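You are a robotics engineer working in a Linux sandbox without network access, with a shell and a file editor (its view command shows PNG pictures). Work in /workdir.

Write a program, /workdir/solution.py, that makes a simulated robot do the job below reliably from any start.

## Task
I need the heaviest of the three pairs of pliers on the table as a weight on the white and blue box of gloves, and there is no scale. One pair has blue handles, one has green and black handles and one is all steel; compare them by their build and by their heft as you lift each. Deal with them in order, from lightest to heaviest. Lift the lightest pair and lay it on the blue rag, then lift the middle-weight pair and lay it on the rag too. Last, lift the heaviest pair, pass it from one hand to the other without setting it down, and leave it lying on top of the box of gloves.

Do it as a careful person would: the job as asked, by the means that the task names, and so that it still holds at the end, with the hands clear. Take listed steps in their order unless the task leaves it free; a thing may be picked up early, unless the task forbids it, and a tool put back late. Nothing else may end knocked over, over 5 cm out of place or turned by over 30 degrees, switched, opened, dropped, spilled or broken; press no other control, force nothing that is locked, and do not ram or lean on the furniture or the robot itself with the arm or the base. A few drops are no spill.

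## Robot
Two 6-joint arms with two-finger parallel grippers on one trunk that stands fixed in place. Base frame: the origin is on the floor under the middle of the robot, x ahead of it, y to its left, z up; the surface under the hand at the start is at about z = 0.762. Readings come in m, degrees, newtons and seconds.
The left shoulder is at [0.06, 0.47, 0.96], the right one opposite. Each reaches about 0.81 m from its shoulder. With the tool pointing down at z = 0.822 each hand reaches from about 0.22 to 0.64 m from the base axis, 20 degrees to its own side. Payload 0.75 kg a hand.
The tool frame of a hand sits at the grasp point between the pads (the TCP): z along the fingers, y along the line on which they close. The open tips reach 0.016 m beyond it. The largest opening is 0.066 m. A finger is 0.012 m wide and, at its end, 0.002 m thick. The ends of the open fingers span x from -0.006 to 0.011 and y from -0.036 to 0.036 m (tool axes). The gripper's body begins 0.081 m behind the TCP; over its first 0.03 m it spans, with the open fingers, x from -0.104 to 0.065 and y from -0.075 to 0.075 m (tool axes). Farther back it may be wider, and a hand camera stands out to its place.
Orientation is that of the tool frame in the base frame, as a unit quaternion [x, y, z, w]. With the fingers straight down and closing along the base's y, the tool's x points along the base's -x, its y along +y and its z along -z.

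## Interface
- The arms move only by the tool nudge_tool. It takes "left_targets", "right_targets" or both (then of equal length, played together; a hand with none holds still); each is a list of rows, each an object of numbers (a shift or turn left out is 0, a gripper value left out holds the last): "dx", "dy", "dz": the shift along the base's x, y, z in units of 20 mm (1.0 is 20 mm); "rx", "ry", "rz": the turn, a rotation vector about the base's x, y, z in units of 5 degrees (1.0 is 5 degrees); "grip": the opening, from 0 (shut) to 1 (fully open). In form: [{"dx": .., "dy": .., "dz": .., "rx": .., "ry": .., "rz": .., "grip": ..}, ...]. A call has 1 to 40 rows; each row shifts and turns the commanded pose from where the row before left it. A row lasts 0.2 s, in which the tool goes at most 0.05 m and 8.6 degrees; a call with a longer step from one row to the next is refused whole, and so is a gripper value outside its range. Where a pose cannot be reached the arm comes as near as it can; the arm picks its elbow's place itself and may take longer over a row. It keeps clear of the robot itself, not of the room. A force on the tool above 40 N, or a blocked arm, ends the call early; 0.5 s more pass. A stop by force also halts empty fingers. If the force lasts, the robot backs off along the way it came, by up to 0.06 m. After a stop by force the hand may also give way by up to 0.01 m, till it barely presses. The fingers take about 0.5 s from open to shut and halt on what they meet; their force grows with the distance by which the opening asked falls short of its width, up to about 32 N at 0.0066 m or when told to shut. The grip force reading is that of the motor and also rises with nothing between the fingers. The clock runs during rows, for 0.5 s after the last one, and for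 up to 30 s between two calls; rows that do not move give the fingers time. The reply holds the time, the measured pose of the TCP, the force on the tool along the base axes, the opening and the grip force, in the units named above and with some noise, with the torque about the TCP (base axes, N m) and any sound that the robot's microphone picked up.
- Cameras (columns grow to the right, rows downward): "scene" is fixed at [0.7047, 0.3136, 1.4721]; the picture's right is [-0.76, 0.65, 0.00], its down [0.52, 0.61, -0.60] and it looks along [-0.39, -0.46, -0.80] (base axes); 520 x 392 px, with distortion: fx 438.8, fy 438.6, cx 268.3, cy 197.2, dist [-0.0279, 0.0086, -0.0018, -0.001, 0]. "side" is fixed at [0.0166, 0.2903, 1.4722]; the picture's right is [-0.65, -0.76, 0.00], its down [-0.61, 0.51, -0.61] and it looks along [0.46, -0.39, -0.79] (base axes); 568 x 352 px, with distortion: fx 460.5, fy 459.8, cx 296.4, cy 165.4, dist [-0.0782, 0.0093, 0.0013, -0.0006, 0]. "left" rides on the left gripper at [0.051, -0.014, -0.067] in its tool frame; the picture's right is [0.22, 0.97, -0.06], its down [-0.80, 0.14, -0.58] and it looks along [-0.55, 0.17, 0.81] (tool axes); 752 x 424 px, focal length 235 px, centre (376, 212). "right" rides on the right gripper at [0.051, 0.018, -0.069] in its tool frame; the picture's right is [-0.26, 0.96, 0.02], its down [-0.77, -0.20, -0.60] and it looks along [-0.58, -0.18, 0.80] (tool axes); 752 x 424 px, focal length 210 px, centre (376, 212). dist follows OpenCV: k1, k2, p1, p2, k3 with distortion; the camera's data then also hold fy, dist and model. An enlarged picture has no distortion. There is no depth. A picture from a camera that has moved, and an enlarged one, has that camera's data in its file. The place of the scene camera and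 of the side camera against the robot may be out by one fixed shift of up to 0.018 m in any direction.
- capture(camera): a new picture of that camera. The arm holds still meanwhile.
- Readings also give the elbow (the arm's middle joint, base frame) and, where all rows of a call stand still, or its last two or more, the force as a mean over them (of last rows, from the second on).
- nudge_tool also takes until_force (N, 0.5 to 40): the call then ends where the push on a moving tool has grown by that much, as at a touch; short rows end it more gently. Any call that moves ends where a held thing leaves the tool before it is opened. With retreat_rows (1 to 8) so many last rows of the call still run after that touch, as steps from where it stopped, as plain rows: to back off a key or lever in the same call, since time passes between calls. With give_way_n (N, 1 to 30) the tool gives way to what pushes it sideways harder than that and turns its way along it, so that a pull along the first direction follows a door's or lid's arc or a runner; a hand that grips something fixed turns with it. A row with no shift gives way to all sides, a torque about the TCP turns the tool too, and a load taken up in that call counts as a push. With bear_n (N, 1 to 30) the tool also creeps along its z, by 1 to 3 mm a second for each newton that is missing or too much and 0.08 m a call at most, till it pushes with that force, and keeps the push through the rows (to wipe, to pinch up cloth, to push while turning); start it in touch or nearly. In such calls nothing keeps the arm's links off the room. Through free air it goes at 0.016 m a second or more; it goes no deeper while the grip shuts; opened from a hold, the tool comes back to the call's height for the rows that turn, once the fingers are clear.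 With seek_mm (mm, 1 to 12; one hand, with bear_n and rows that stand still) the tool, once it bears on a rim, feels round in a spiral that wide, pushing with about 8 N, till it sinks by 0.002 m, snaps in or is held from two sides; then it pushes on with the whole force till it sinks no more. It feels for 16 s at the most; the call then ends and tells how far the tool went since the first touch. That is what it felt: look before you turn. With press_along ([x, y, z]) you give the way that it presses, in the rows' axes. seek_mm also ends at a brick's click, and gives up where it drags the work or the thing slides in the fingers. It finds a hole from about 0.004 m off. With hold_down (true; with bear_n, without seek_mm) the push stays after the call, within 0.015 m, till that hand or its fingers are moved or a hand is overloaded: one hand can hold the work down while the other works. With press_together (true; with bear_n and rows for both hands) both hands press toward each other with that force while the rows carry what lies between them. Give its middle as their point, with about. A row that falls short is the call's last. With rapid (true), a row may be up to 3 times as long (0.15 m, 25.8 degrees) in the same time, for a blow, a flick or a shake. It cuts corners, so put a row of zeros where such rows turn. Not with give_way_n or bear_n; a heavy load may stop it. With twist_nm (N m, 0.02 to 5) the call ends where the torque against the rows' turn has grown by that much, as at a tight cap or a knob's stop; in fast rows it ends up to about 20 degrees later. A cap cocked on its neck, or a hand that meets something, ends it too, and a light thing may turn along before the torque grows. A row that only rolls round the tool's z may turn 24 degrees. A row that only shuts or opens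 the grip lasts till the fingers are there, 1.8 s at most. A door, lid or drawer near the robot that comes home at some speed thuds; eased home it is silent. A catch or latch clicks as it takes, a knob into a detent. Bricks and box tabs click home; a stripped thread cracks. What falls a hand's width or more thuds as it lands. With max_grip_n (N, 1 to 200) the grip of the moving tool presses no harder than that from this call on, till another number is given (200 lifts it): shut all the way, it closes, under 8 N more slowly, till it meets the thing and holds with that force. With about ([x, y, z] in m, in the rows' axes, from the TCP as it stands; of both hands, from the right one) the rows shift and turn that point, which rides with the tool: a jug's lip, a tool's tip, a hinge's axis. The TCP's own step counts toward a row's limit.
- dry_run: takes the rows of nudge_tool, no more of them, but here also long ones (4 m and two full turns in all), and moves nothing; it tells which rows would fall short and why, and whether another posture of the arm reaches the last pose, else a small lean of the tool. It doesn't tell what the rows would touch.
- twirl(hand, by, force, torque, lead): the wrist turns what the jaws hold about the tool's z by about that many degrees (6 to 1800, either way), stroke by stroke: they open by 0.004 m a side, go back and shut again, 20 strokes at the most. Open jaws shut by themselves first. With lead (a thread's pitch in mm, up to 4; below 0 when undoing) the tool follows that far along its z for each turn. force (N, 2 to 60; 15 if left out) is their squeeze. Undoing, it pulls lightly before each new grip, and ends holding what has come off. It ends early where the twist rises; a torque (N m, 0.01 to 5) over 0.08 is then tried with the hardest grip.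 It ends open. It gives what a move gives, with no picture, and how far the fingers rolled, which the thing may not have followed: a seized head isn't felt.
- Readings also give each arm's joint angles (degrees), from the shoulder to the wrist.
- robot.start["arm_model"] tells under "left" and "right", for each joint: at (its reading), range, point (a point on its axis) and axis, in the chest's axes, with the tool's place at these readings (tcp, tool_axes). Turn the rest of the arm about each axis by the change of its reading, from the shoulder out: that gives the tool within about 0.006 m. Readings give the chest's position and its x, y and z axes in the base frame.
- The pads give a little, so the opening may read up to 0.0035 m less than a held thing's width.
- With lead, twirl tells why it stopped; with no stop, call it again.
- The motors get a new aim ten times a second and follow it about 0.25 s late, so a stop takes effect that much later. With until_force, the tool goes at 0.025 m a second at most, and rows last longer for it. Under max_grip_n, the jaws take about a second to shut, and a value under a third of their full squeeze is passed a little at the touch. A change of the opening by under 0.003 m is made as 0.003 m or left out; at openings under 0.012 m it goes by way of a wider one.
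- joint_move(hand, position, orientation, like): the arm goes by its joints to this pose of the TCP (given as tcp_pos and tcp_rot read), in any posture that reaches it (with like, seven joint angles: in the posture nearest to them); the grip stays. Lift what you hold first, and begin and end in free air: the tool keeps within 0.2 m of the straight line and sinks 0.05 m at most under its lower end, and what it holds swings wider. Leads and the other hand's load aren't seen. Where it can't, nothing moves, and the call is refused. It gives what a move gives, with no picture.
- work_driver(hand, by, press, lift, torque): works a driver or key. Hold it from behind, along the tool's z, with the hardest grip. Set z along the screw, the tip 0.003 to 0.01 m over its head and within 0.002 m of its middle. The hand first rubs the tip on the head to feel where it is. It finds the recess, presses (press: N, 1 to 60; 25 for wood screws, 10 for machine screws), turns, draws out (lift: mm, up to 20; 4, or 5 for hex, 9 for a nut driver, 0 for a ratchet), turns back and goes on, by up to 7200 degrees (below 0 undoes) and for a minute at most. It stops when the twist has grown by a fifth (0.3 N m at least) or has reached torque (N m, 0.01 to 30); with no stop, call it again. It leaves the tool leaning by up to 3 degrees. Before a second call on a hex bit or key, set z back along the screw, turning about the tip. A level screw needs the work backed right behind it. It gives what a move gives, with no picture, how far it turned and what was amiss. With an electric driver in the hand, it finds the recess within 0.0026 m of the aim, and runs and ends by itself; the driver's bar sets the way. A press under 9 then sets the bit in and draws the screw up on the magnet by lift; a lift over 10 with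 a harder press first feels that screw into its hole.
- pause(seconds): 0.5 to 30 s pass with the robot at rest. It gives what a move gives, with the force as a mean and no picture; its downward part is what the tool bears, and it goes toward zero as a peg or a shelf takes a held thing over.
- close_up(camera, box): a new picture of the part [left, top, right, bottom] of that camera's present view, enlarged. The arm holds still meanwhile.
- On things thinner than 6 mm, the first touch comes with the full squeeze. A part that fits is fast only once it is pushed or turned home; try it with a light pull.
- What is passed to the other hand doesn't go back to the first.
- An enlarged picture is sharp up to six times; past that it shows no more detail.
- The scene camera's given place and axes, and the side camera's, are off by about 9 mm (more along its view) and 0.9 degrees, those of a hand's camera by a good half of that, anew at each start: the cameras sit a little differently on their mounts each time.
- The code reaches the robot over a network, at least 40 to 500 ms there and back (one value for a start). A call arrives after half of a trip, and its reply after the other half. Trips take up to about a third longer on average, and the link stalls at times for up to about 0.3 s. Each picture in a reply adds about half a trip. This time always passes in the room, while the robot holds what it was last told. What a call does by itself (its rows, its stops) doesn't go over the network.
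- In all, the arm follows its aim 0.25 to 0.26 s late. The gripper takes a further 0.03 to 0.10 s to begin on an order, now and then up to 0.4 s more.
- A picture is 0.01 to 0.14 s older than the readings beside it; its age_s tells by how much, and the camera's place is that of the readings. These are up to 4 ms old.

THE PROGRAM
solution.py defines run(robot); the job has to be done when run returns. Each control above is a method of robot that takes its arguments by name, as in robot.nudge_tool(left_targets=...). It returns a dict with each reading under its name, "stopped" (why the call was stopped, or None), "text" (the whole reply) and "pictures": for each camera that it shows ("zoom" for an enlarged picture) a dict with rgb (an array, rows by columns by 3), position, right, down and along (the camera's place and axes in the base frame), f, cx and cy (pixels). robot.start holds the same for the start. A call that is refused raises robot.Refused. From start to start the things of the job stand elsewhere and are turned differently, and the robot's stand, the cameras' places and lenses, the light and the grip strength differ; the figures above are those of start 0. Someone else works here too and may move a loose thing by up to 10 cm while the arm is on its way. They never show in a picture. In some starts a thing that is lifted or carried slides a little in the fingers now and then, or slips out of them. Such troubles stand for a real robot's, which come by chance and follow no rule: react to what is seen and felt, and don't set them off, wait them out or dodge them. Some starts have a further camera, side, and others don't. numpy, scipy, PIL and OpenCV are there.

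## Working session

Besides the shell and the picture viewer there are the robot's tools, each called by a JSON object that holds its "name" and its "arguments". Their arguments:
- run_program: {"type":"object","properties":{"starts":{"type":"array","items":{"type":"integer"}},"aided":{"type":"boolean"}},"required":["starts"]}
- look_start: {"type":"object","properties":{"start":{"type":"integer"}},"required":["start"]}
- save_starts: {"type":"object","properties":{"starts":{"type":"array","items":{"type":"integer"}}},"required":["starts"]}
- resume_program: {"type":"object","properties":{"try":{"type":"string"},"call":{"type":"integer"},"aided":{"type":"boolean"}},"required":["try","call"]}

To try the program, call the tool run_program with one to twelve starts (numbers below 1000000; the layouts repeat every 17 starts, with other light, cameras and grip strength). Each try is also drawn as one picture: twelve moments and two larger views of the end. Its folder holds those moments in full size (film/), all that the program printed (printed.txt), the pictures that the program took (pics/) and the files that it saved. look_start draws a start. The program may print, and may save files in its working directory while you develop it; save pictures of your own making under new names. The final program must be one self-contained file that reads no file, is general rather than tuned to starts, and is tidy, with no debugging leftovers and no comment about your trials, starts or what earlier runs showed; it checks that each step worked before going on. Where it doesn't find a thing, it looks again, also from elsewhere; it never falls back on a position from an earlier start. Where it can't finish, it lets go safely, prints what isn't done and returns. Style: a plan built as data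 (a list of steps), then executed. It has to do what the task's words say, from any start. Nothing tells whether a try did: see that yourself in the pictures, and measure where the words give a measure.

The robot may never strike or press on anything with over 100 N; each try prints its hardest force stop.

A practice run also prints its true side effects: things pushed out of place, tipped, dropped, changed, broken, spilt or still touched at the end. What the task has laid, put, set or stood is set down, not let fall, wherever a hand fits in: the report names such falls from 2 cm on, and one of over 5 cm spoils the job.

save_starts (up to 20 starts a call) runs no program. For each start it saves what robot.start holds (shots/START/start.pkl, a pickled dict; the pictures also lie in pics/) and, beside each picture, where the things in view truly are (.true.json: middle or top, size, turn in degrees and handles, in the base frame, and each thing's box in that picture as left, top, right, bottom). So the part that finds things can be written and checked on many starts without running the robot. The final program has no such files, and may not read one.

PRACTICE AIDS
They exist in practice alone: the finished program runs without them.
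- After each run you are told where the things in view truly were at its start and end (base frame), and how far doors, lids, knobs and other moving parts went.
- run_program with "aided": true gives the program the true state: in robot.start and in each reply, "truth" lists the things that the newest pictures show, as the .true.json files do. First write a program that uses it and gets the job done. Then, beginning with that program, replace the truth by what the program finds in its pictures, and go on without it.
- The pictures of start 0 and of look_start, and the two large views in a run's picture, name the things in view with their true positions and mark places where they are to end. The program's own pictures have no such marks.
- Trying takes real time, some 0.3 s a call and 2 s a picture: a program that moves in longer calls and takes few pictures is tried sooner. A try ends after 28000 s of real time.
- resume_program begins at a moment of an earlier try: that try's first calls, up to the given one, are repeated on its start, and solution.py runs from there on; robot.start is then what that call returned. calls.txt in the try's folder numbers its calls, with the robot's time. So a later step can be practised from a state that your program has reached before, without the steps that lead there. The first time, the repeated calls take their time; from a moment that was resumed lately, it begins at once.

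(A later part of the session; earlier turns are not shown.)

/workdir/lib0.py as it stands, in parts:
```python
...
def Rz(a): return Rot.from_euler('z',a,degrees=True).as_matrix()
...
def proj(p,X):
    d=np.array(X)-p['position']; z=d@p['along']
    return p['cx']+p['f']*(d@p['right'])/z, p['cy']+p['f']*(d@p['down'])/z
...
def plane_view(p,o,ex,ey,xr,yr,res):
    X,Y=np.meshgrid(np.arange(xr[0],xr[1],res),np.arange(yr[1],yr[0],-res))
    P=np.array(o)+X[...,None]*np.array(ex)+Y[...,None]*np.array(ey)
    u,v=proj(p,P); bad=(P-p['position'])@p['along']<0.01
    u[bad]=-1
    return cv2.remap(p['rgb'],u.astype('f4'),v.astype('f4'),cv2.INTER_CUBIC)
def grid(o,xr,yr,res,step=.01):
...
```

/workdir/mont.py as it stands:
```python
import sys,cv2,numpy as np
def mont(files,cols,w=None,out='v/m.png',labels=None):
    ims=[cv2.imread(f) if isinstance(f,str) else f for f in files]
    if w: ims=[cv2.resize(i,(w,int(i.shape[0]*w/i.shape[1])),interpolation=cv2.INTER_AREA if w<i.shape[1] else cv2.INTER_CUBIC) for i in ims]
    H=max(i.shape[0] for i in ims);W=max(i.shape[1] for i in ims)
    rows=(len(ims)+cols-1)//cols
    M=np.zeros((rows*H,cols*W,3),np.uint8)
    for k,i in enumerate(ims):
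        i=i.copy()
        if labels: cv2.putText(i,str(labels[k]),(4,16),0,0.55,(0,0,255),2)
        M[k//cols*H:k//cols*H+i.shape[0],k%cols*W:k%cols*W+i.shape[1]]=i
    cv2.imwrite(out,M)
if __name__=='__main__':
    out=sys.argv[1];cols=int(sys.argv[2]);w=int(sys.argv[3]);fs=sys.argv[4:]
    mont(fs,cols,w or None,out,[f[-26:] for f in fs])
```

View /workdir/v/a.png

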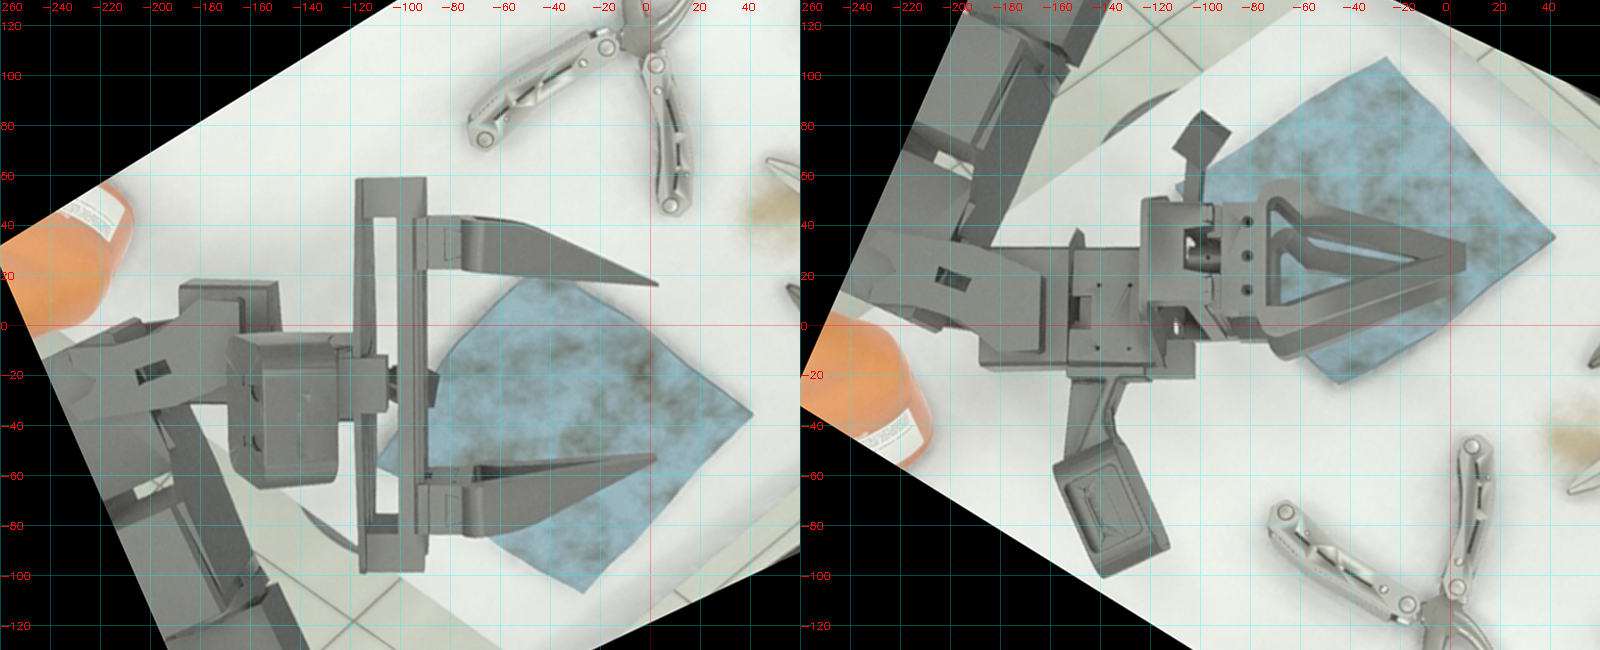

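View /workdir/v/b.png

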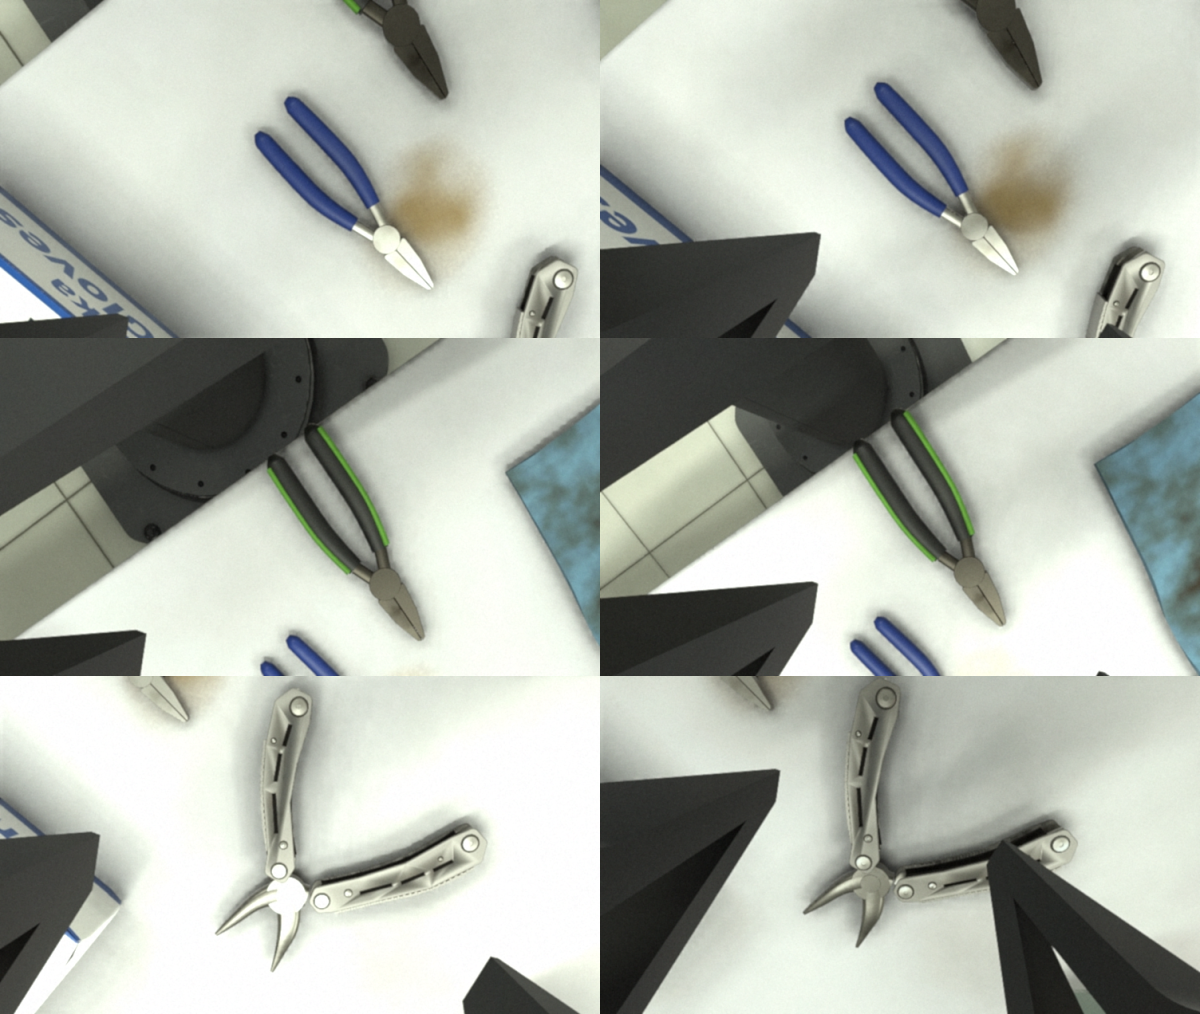

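```bash
cd /workdir; cat > an4.py <<'E'
from lib0 import *
from mont import mont
s,log=pickle.load(open('runs/007_start5/log.pkl','rb'))
def hit(p,u,v,z):
    d=p['along']+(u-p['cx'])/p['f']*p['right']+(v-p['cy'])/p['f']*p['down'];return p['position']+d*(z-p['position'][2])/d[2]
k=752/600;ims=[]
for i,piv,e1,e2,zz,yr in [(0,(386,240),(258,134),(288,99),.771,(-.025,.025)),(2,(384,582-338),(272,457-338),(311,427-338),.772,(-.025,.025)),(4,(287,895-676),(299,706-676),(470,844-676),.781,(-.075,.075))]:
    z=log[i][3]
    P,A,B=[hit(z,u*k,v*k,zz) for u,v in(piv,e1,e2)]
    ex=(A+B)/2-P;ex/=np.linalg.norm(ex);ey=np.cross([0,0,1],ex);print(P,np.degrees(np.arctan2(ex[1],ex[0])),z['position'])
    xr=(-.05,.1)
    ims.append(grid(plane_view(z,P,ex,ey,xr,yr,.00017),xr,yr,.00017,.01))
a=np.vstack(ims[:2]);mont([a,ims[2]],2,None,'v/a.png')
E
python3 an4.py
```

```text
[0.3686 0.0838 0.771 ] -157.65800104984896 [0.3292 0.0819 1.1069]
[0.3006 0.1269 0.772 ] -167.35736421283895 [0.259  0.1214 1.0956]
[0.4935 0.1026 0.781 ] 118.30680477632541 [0.4086 0.1331 1.0703]
```

View /workdir/v/a.png

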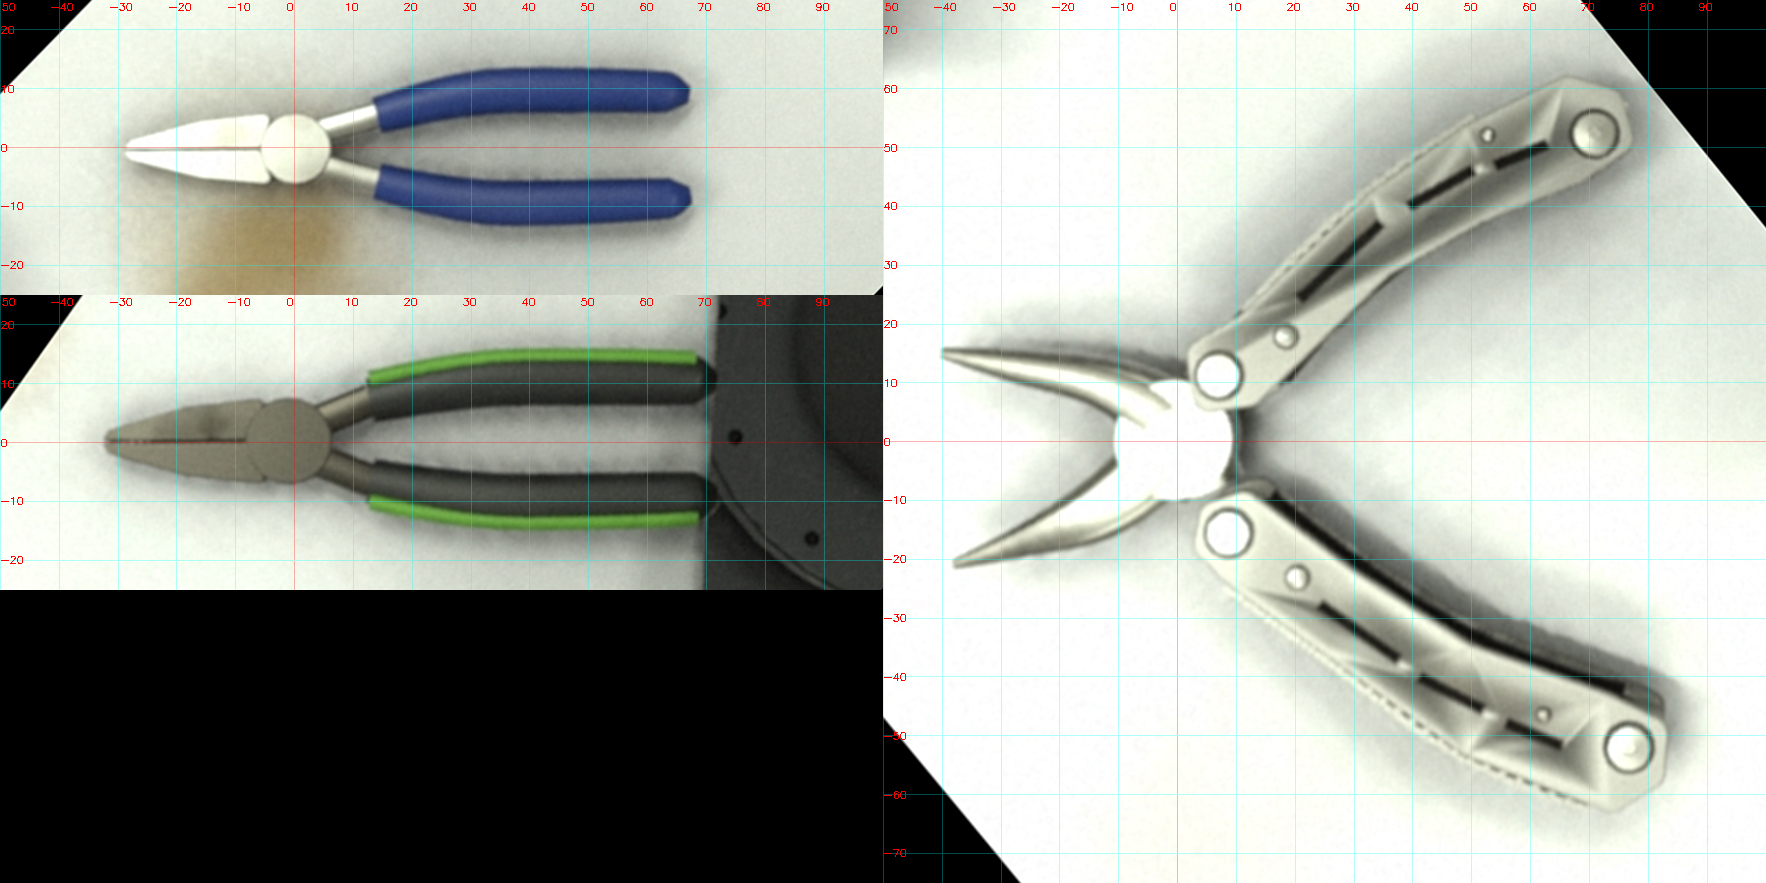

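```bash
cd /workdir; cat > an5.py <<'E'
from lib0 import *
from mont import mont
import os
D=[]
for s in sorted(int(x) for x in os.listdir('shots')):
    st=pickle.load(open(f'shots/{s}/start.pkl','rb'))
    for h in('left','right'):
        p=dict(st['pictures'][h]);R=Rot.from_quat(st[h+'_tcp_rot']).as_matrix()
        p['position']=R.T@(p['position']-st[h+'_tcp_pos'])
        for k in('right','down','along'):p[k]=R.T@p[k]
        D.append((s,h,p))
if __name__=='__main__':
    for h in('left','right'):
        A=np.array([np.r_[p['position'],p['along'],p['f']] for s,hh,p in D if hh==h]);print(A.min(0),A.max(0))
    print(set(tuple(p) for _,_,p in D),set(p['rgb'].shape for _,_,p in D))
    ims=[]
    for s,h,p in [D[i] for i in(2,7,20,27)]:
        im=(255*(p['rgb'][...,::-1]/255.)**.6).astype('u1').copy()
        for sy in(-1,1):
            for x in(-.006,.006,.011):
                u,v=proj(p,[x,sy*.033,.016]);cv2.circle(im,(int(u),int(v)),2,(0,0,255),-1)
        ims.append(im)
    mont(ims,2,None,'v/a.png')
E
python3 an5.py
```

```text
[  0.0463  -0.0205  -0.0685  -0.6495   0.0792   0.7477 212.9   ] [  0.0577  -0.0063  -0.062   -0.4988   0.2293   0.8505 267.    ]
[  0.0439   0.0062  -0.0706  -0.639   -0.2148   0.751  210.3   ] [  0.0586   0.0191  -0.0645  -0.5078  -0.0882   0.8451 263.9   ]
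{('position', 'right', 'down', 'along', 'f', 'cx', 'cy', 'age_s', 'rgb')} {(424, 752, 3)}
```

View /workdir/v/a.png

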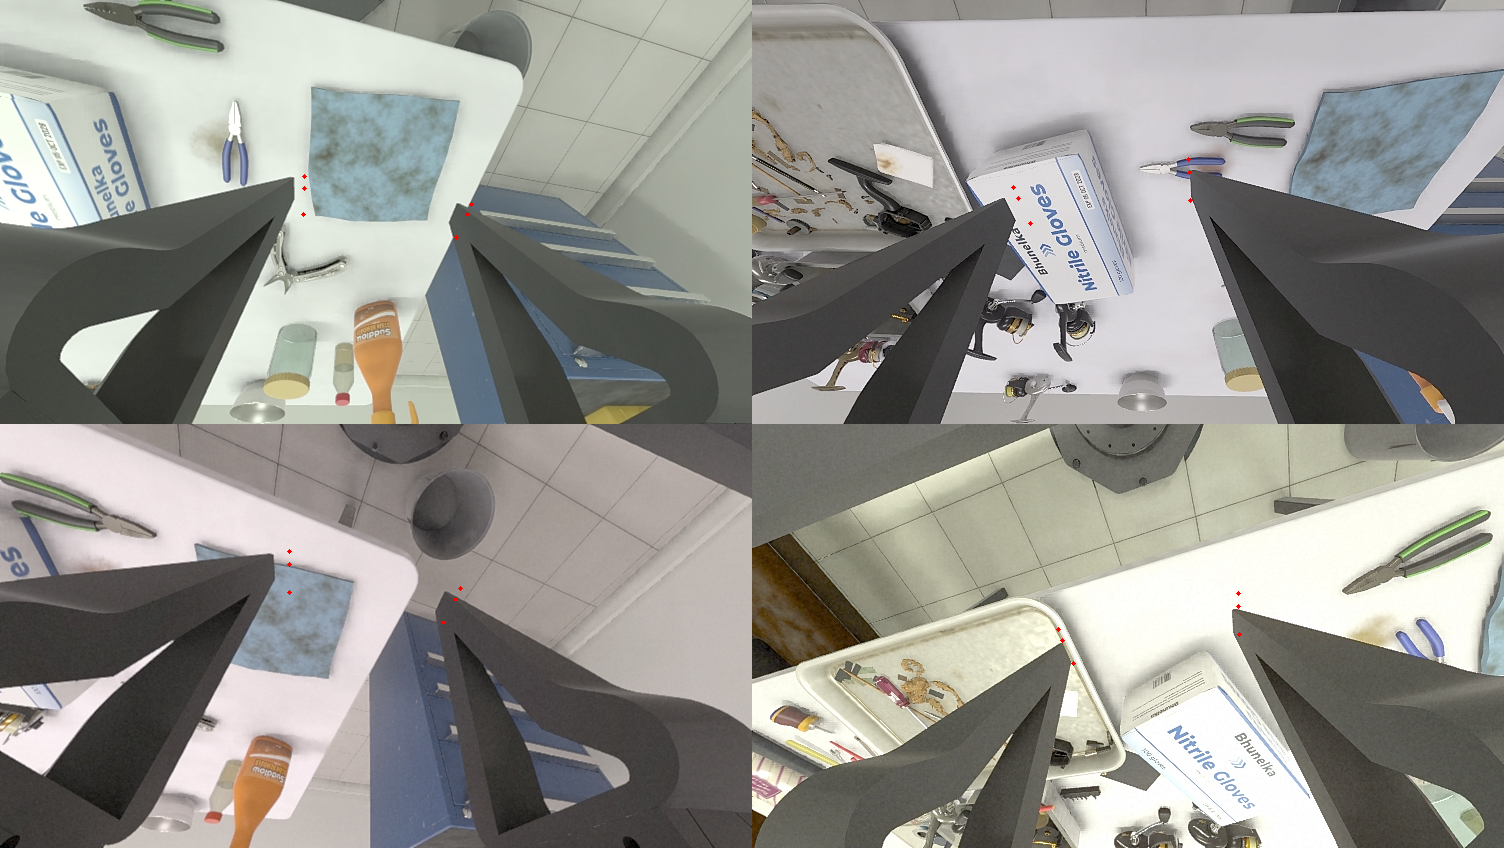

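```bash
cd /workdir; cat > an6.py <<'E'
from an5 import *
import json
ims=[]
def avg(o,ex,ey,xr,yr,res,sel=None):
    A=[]
    for s,h,p in D:
        if sel and h!=sel: continue
        g=plane_view(p,o,ex,ey,xr,yr,res).mean(2);A.append(np.clip(g/np.percentile(p['rgb'].mean(2),90),0,.5))
    a=np.median(A,0);a=(255*(a/.5)**.7).astype('u1')
    return grid(np.dstack([a]*3),xr,yr,res,.01)
ims.append(avg([0,0,.016],[0,1,0],[1,0,0],(-.07,.07),(-.04,.03),.0002))
s,log=pickle.load(open('runs/005_start3/log.pkl','rb'))
h,r,c=log[16];p=c['pictures'][h]
from scipy.spatial.transform import Rotation as Rot
Q=Rot.from_rotvec([.8,-4.4,4.6],degrees=True).as_matrix();c0=np.array(r['right_tcp_pos']);p['position']=c0+[-.002,.0084,-.0113]+Q@(p['position']-c0)
for k in('right','down','along'):p[k]=Q@p[k]
xr,yr=(-.14,.14),(-.07,.07)
R=Rz(-171);ims.append(grid(plane_view(p,[.49,-.177,.821],R[:,0],R[:,1],xr,yr,.0004),xr,yr,.0004,.02))
for k in (6,3):
    st=pickle.load(open(f'shots/{k}/start.pkl','rb'));t=[t for t in json.load(open(f'shots/{k}/pics/000_scene.true.json'))['things'] if 'box of' in t['name']][0]
    R=Rz(t['yaw']);yr=(-.09,.09);ims.append(grid(plane_view(st['pictures']['scene'],np.array(t['centre'])+[0,0,.033],R[:,0],R[:,1],xr,yr,.0004),xr,yr,.0004,.02))
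mont(ims,2,None,'v/a.png')
E
python3 an6.py
```

```text
(no output)
```

View /workdir/v/a.png

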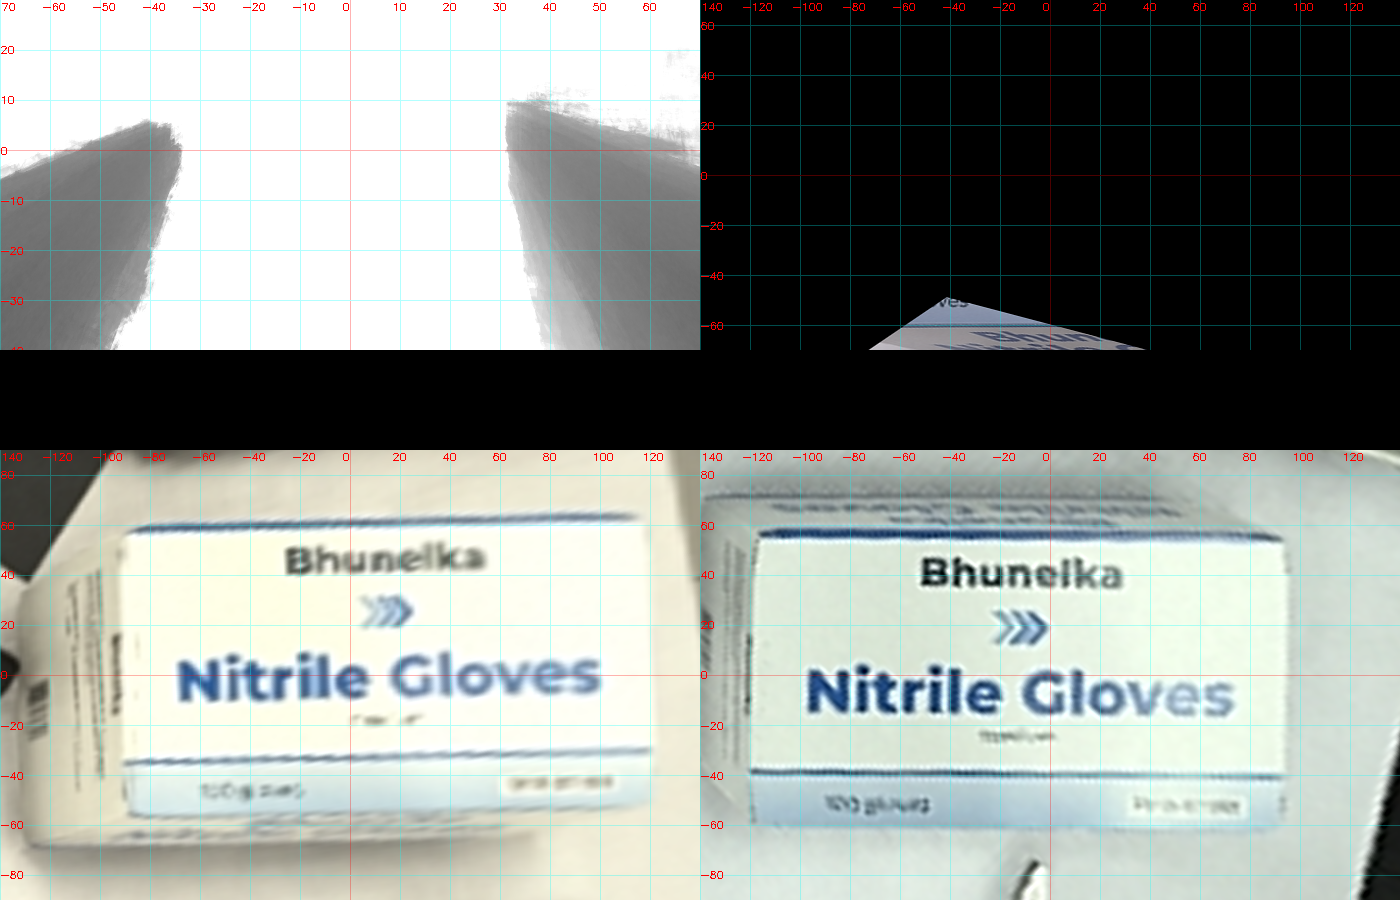

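```bash
cd /workdir; mkdir -p src; cat > src/p0_head.py <<'E'
"""Sorts three pairs of pliers by weight: two go on the rag, the heaviest on the box of gloves.

The job is the list PLAN at the end of this file. Above it, in this order: the looks of the
things, seeing, the arms, the choice of grasps and paths, and the steps that the plan names.
Lengths are in metres and angles in radians, except in the drawings of the things (mm).
Poses are 4 x 4 matrices in the base frame.
"""
from dataclasses import dataclass, field, replace
from itertools import product

import cv2
import numpy as np
from scipy import fft, ndimage
from scipy.optimize import least_squares
from scipy.spatial.transform import Rotation

MM = 0.001
DEG = np.pi / 180
UP = np.array([0.0, 0.0, 1.0])


class Trouble(Exception):
    """A step did not work out."""


# ---------------------------------------------------------------- poses

def shift(x=0.0, y=0.0, z=0.0):
    """A translation, or a stack of them for arrays."""
    offset = np.stack(np.broadcast_arrays(x, y, z), -1)
    pose = np.tile(np.eye(4), offset.shape[:-1] + (1, 1))
    pose[..., :3, 3] = offset
    return pose


def turn(axis, angle):
    """A rotation about "x", "y" or "z", or a stack of them for an array of angles."""
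    i, j = {"x": (1, 2), "y": (2, 0), "z": (0, 1)}[axis]
    pose = np.tile(np.eye(4), np.shape(angle) + (1, 1))
    pose[..., i, i] = pose[..., j, j] = np.cos(angle)
    pose[..., j, i] = np.sin(angle)
    pose[..., i, j] = -np.sin(angle)
    return pose


def inverse(pose):
    return np.linalg.inv(pose)


def carry(pose, points):
    """Points given in the frame of a pose (or of each of a stack), in the outer frame."""
    return points @ np.swapaxes(pose[..., :3, :3], -1, -2) + pose[..., None, :3, 3]


def nudged(pose, step):
    """The pose shifted by step[:3] and turned about its own origin by the vector step[3:]."""
    new = pose.copy()
    new[:3, 3] += step[:3]
    new[:3, :3] = Rotation.from_rotvec(step[3:]).as_matrix() @ pose[:3, :3]
    return new


def step_between(start, goal):
    """The step for which nudged(start, step) is the goal."""
    spin = Rotation.from_matrix(goal[:3, :3] @ start[:3, :3].T).as_rotvec()
    return np.r_[goal[:3, 3] - start[:3, 3], spin]


def heading(pose):
    return np.arctan2(pose[..., 1, 0], pose[..., 0, 0])


def length(vectors):
    return np.linalg.norm(vectors, axis=-1)


def unit(vectors):
    return vectors / length(vectors)[..., None]


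def ramp(value, zero, one):
    return np.clip((value - zero) / (one - zero), 0, 1)


DOWN = turn("y", np.pi)


E
cat > fingerfit.py <<'E'
from an5 import *
from scipy.optimize import least_squares
from scipy.ndimage import map_coordinates
# per finger: A inner tip +x, B inner tip -x, C outer tip +x, Dd upper silhouette far, E lower silhouette far
G0={-1:np.array([[7,-35,16],[-3,-34,16],[7,-37,16],[20,-57,-25],[-16,-38,-35]],float),1:np.array([[10,32,16],[-2,32,16],[10,34,16],[20,55,-25],[-16,36,-35]],float)}
def samples(G):
    P=[];Tn=[];S=[]
    for sy,g in G.items():
        for a,b,n,t0,t1,sg in((0,1,7,.15,.85,1),(2,3,14,.04,.8,-1),(1,4,14,.06,.9,1)):
            t=np.linspace(t0,t1,n)[:,None];P.append(g[a]*(1-t)+g[b]*t);Tn.append(np.tile((g[b]-g[a])*sg*sy,(n,1)))
    return np.vstack(P)/1000,np.vstack(Tn)/1e6
def uvn(p,G,off):
    P,T=samples(G);a=np.stack(proj(p,P-off),-1);b=np.stack(proj(p,P+T-off),-1);d=b-a;d/=np.linalg.norm(d,axis=1)[:,None]
    return a,np.c_[-d[:,1],d[:,0]]
gr=[cv2.GaussianBlur(np.sqrt(p['rgb'].mean(2)).astype('f4'),(0,0),.8) for _,_,p in D]
offs=np.zeros((len(D),3));G=G0
def meas(i,rng):
    a,n=uvn(D[i][2],G,offs[i]);t=np.arange(-rng,rng+.1,.5)
    q=a[:,None]+t[None,:,None]*n[:,None];v=map_coordinates(gr[i],[q[...,1],q[...,0]],order=1,mode='nearest')
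    d=np.gradient(v,axis=1);k=d.argmax(1);return q[np.arange(len(a)),k],(d.max(1)>.25)*1.
for it,rng in enumerate((25,20,12,8,6,4,4,4,3,3)):
    M=[meas(i,rng) for i in range(len(D))]
    def res(i,G,o):
        a,n=uvn(D[i][2],G,o);return ((M[i][0]-a)*n).sum(1)*M[i][1]
    for i in range(len(D)):
        offs[i]=least_squares(lambda o:np.r_[res(i,G,o),o/.003],offs[i],loss='soft_l1',x_scale=.001).x
    mo=np.median(offs,0) if it<4 else offs[good].mean(0);offs-=mo;G={k:g-mo*1000 for k,g in G.items()}
    good=[i for i in range(len(D)) if np.mean(abs(res(i,G,offs[i])))<rng/4 and M[i][1].mean()>.75]
    un=lambda x:{-1:x[:15].reshape(5,3),1:x[15:].reshape(5,3)}
    x0=np.r_[G0[-1].ravel(),G0[1].ravel()]
    r=least_squares(lambda x:np.r_[np.concatenate([res(i,un(x),offs[i]) for i in good]),(x-x0)*1.],np.r_[G[-1].ravel(),G[1].ravel()],loss='soft_l1',max_nfev=8)
    G=un(r.x);print(it,len(good),np.mean(abs(r.fun)),offs[good].std(0)*1000)
print(G)
for h in('left','right'): print(h,np.mean([offs[i] for i in good if D[i][1]==h],0)*1000)
ims=[]
for i in(2,7,20,27):
    p=D[i][2];im=cv2.resize((255*(p['rgb'][...,::-1]/255.)**.6).astype('u1'),None,fx=2,fy=2)
    for u,v in uvn(p,G,offs[i])[0]: cv2.circle(im,(int(2*u+1),int(2*v+1)),1,(0,0,255),-1)
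    for g in G.values():
        for u,v in zip(*proj(p,g/1000-offs[i])): cv2.circle(im,(int(2*u+1),int(2*v+1)),2,(0,255,0),-1)
    ims.append(im[220:680,380:1130])
mont(ims,2,None,'v/a.png')
pickle.dump((G,offs,good),open('v/fing.pkl','wb'))
E
time python3 fingerfit.py
```

```text
0 62 3.4225757031923423 [3.8488 3.1916 5.5421]
1 72 2.291979236898915 [4.0478 3.466  6.0268]
2 71 1.1267458696433104 [4.1178 3.409  6.12  ]
3 68 0.7764158459913901 [4.1628 3.2301 6.1413]
4 65 0.6122827645870499 [3.9604 3.2848 5.6853]
5 60 0.4473452068804878 [3.9526 3.2244 5.3105]
6 59 0.4139627586563528 [3.9442 3.1617 5.2856]
7 63 0.404038356300075 [4.0385 3.2806 5.4627]
8 55 0.3488069028554191 [4.0418 3.2424 4.5915]
9 60 0.35438262228781753 [4.0907 3.3005 5.459 ]
{-1: array([[  7.0811, -33.8269,  15.4947],
       [ -0.6225, -33.4834,  14.6932],
       [  9.3878, -33.0046,  15.7808],
       [ 18.0787, -50.4349, -25.751 ],
       [-17.7062, -37.9082, -34.6967]]), 1: array([[  9.9578,  31.7207,  14.1537],
       [ -0.5537,  31.8306,  14.6244],
       [  9.367 ,  32.4544,  15.4606],
       [ 17.6563,  50.4902, -25.7737],
       [-17.6195,  36.4394, -34.6477]])}
left [ 0.0642 -0.3351 -2.0108]
right [0.1961 0.1306 0.6485]
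real	0m17.192s
user	0m20.982s
sys	0m0.441s
```

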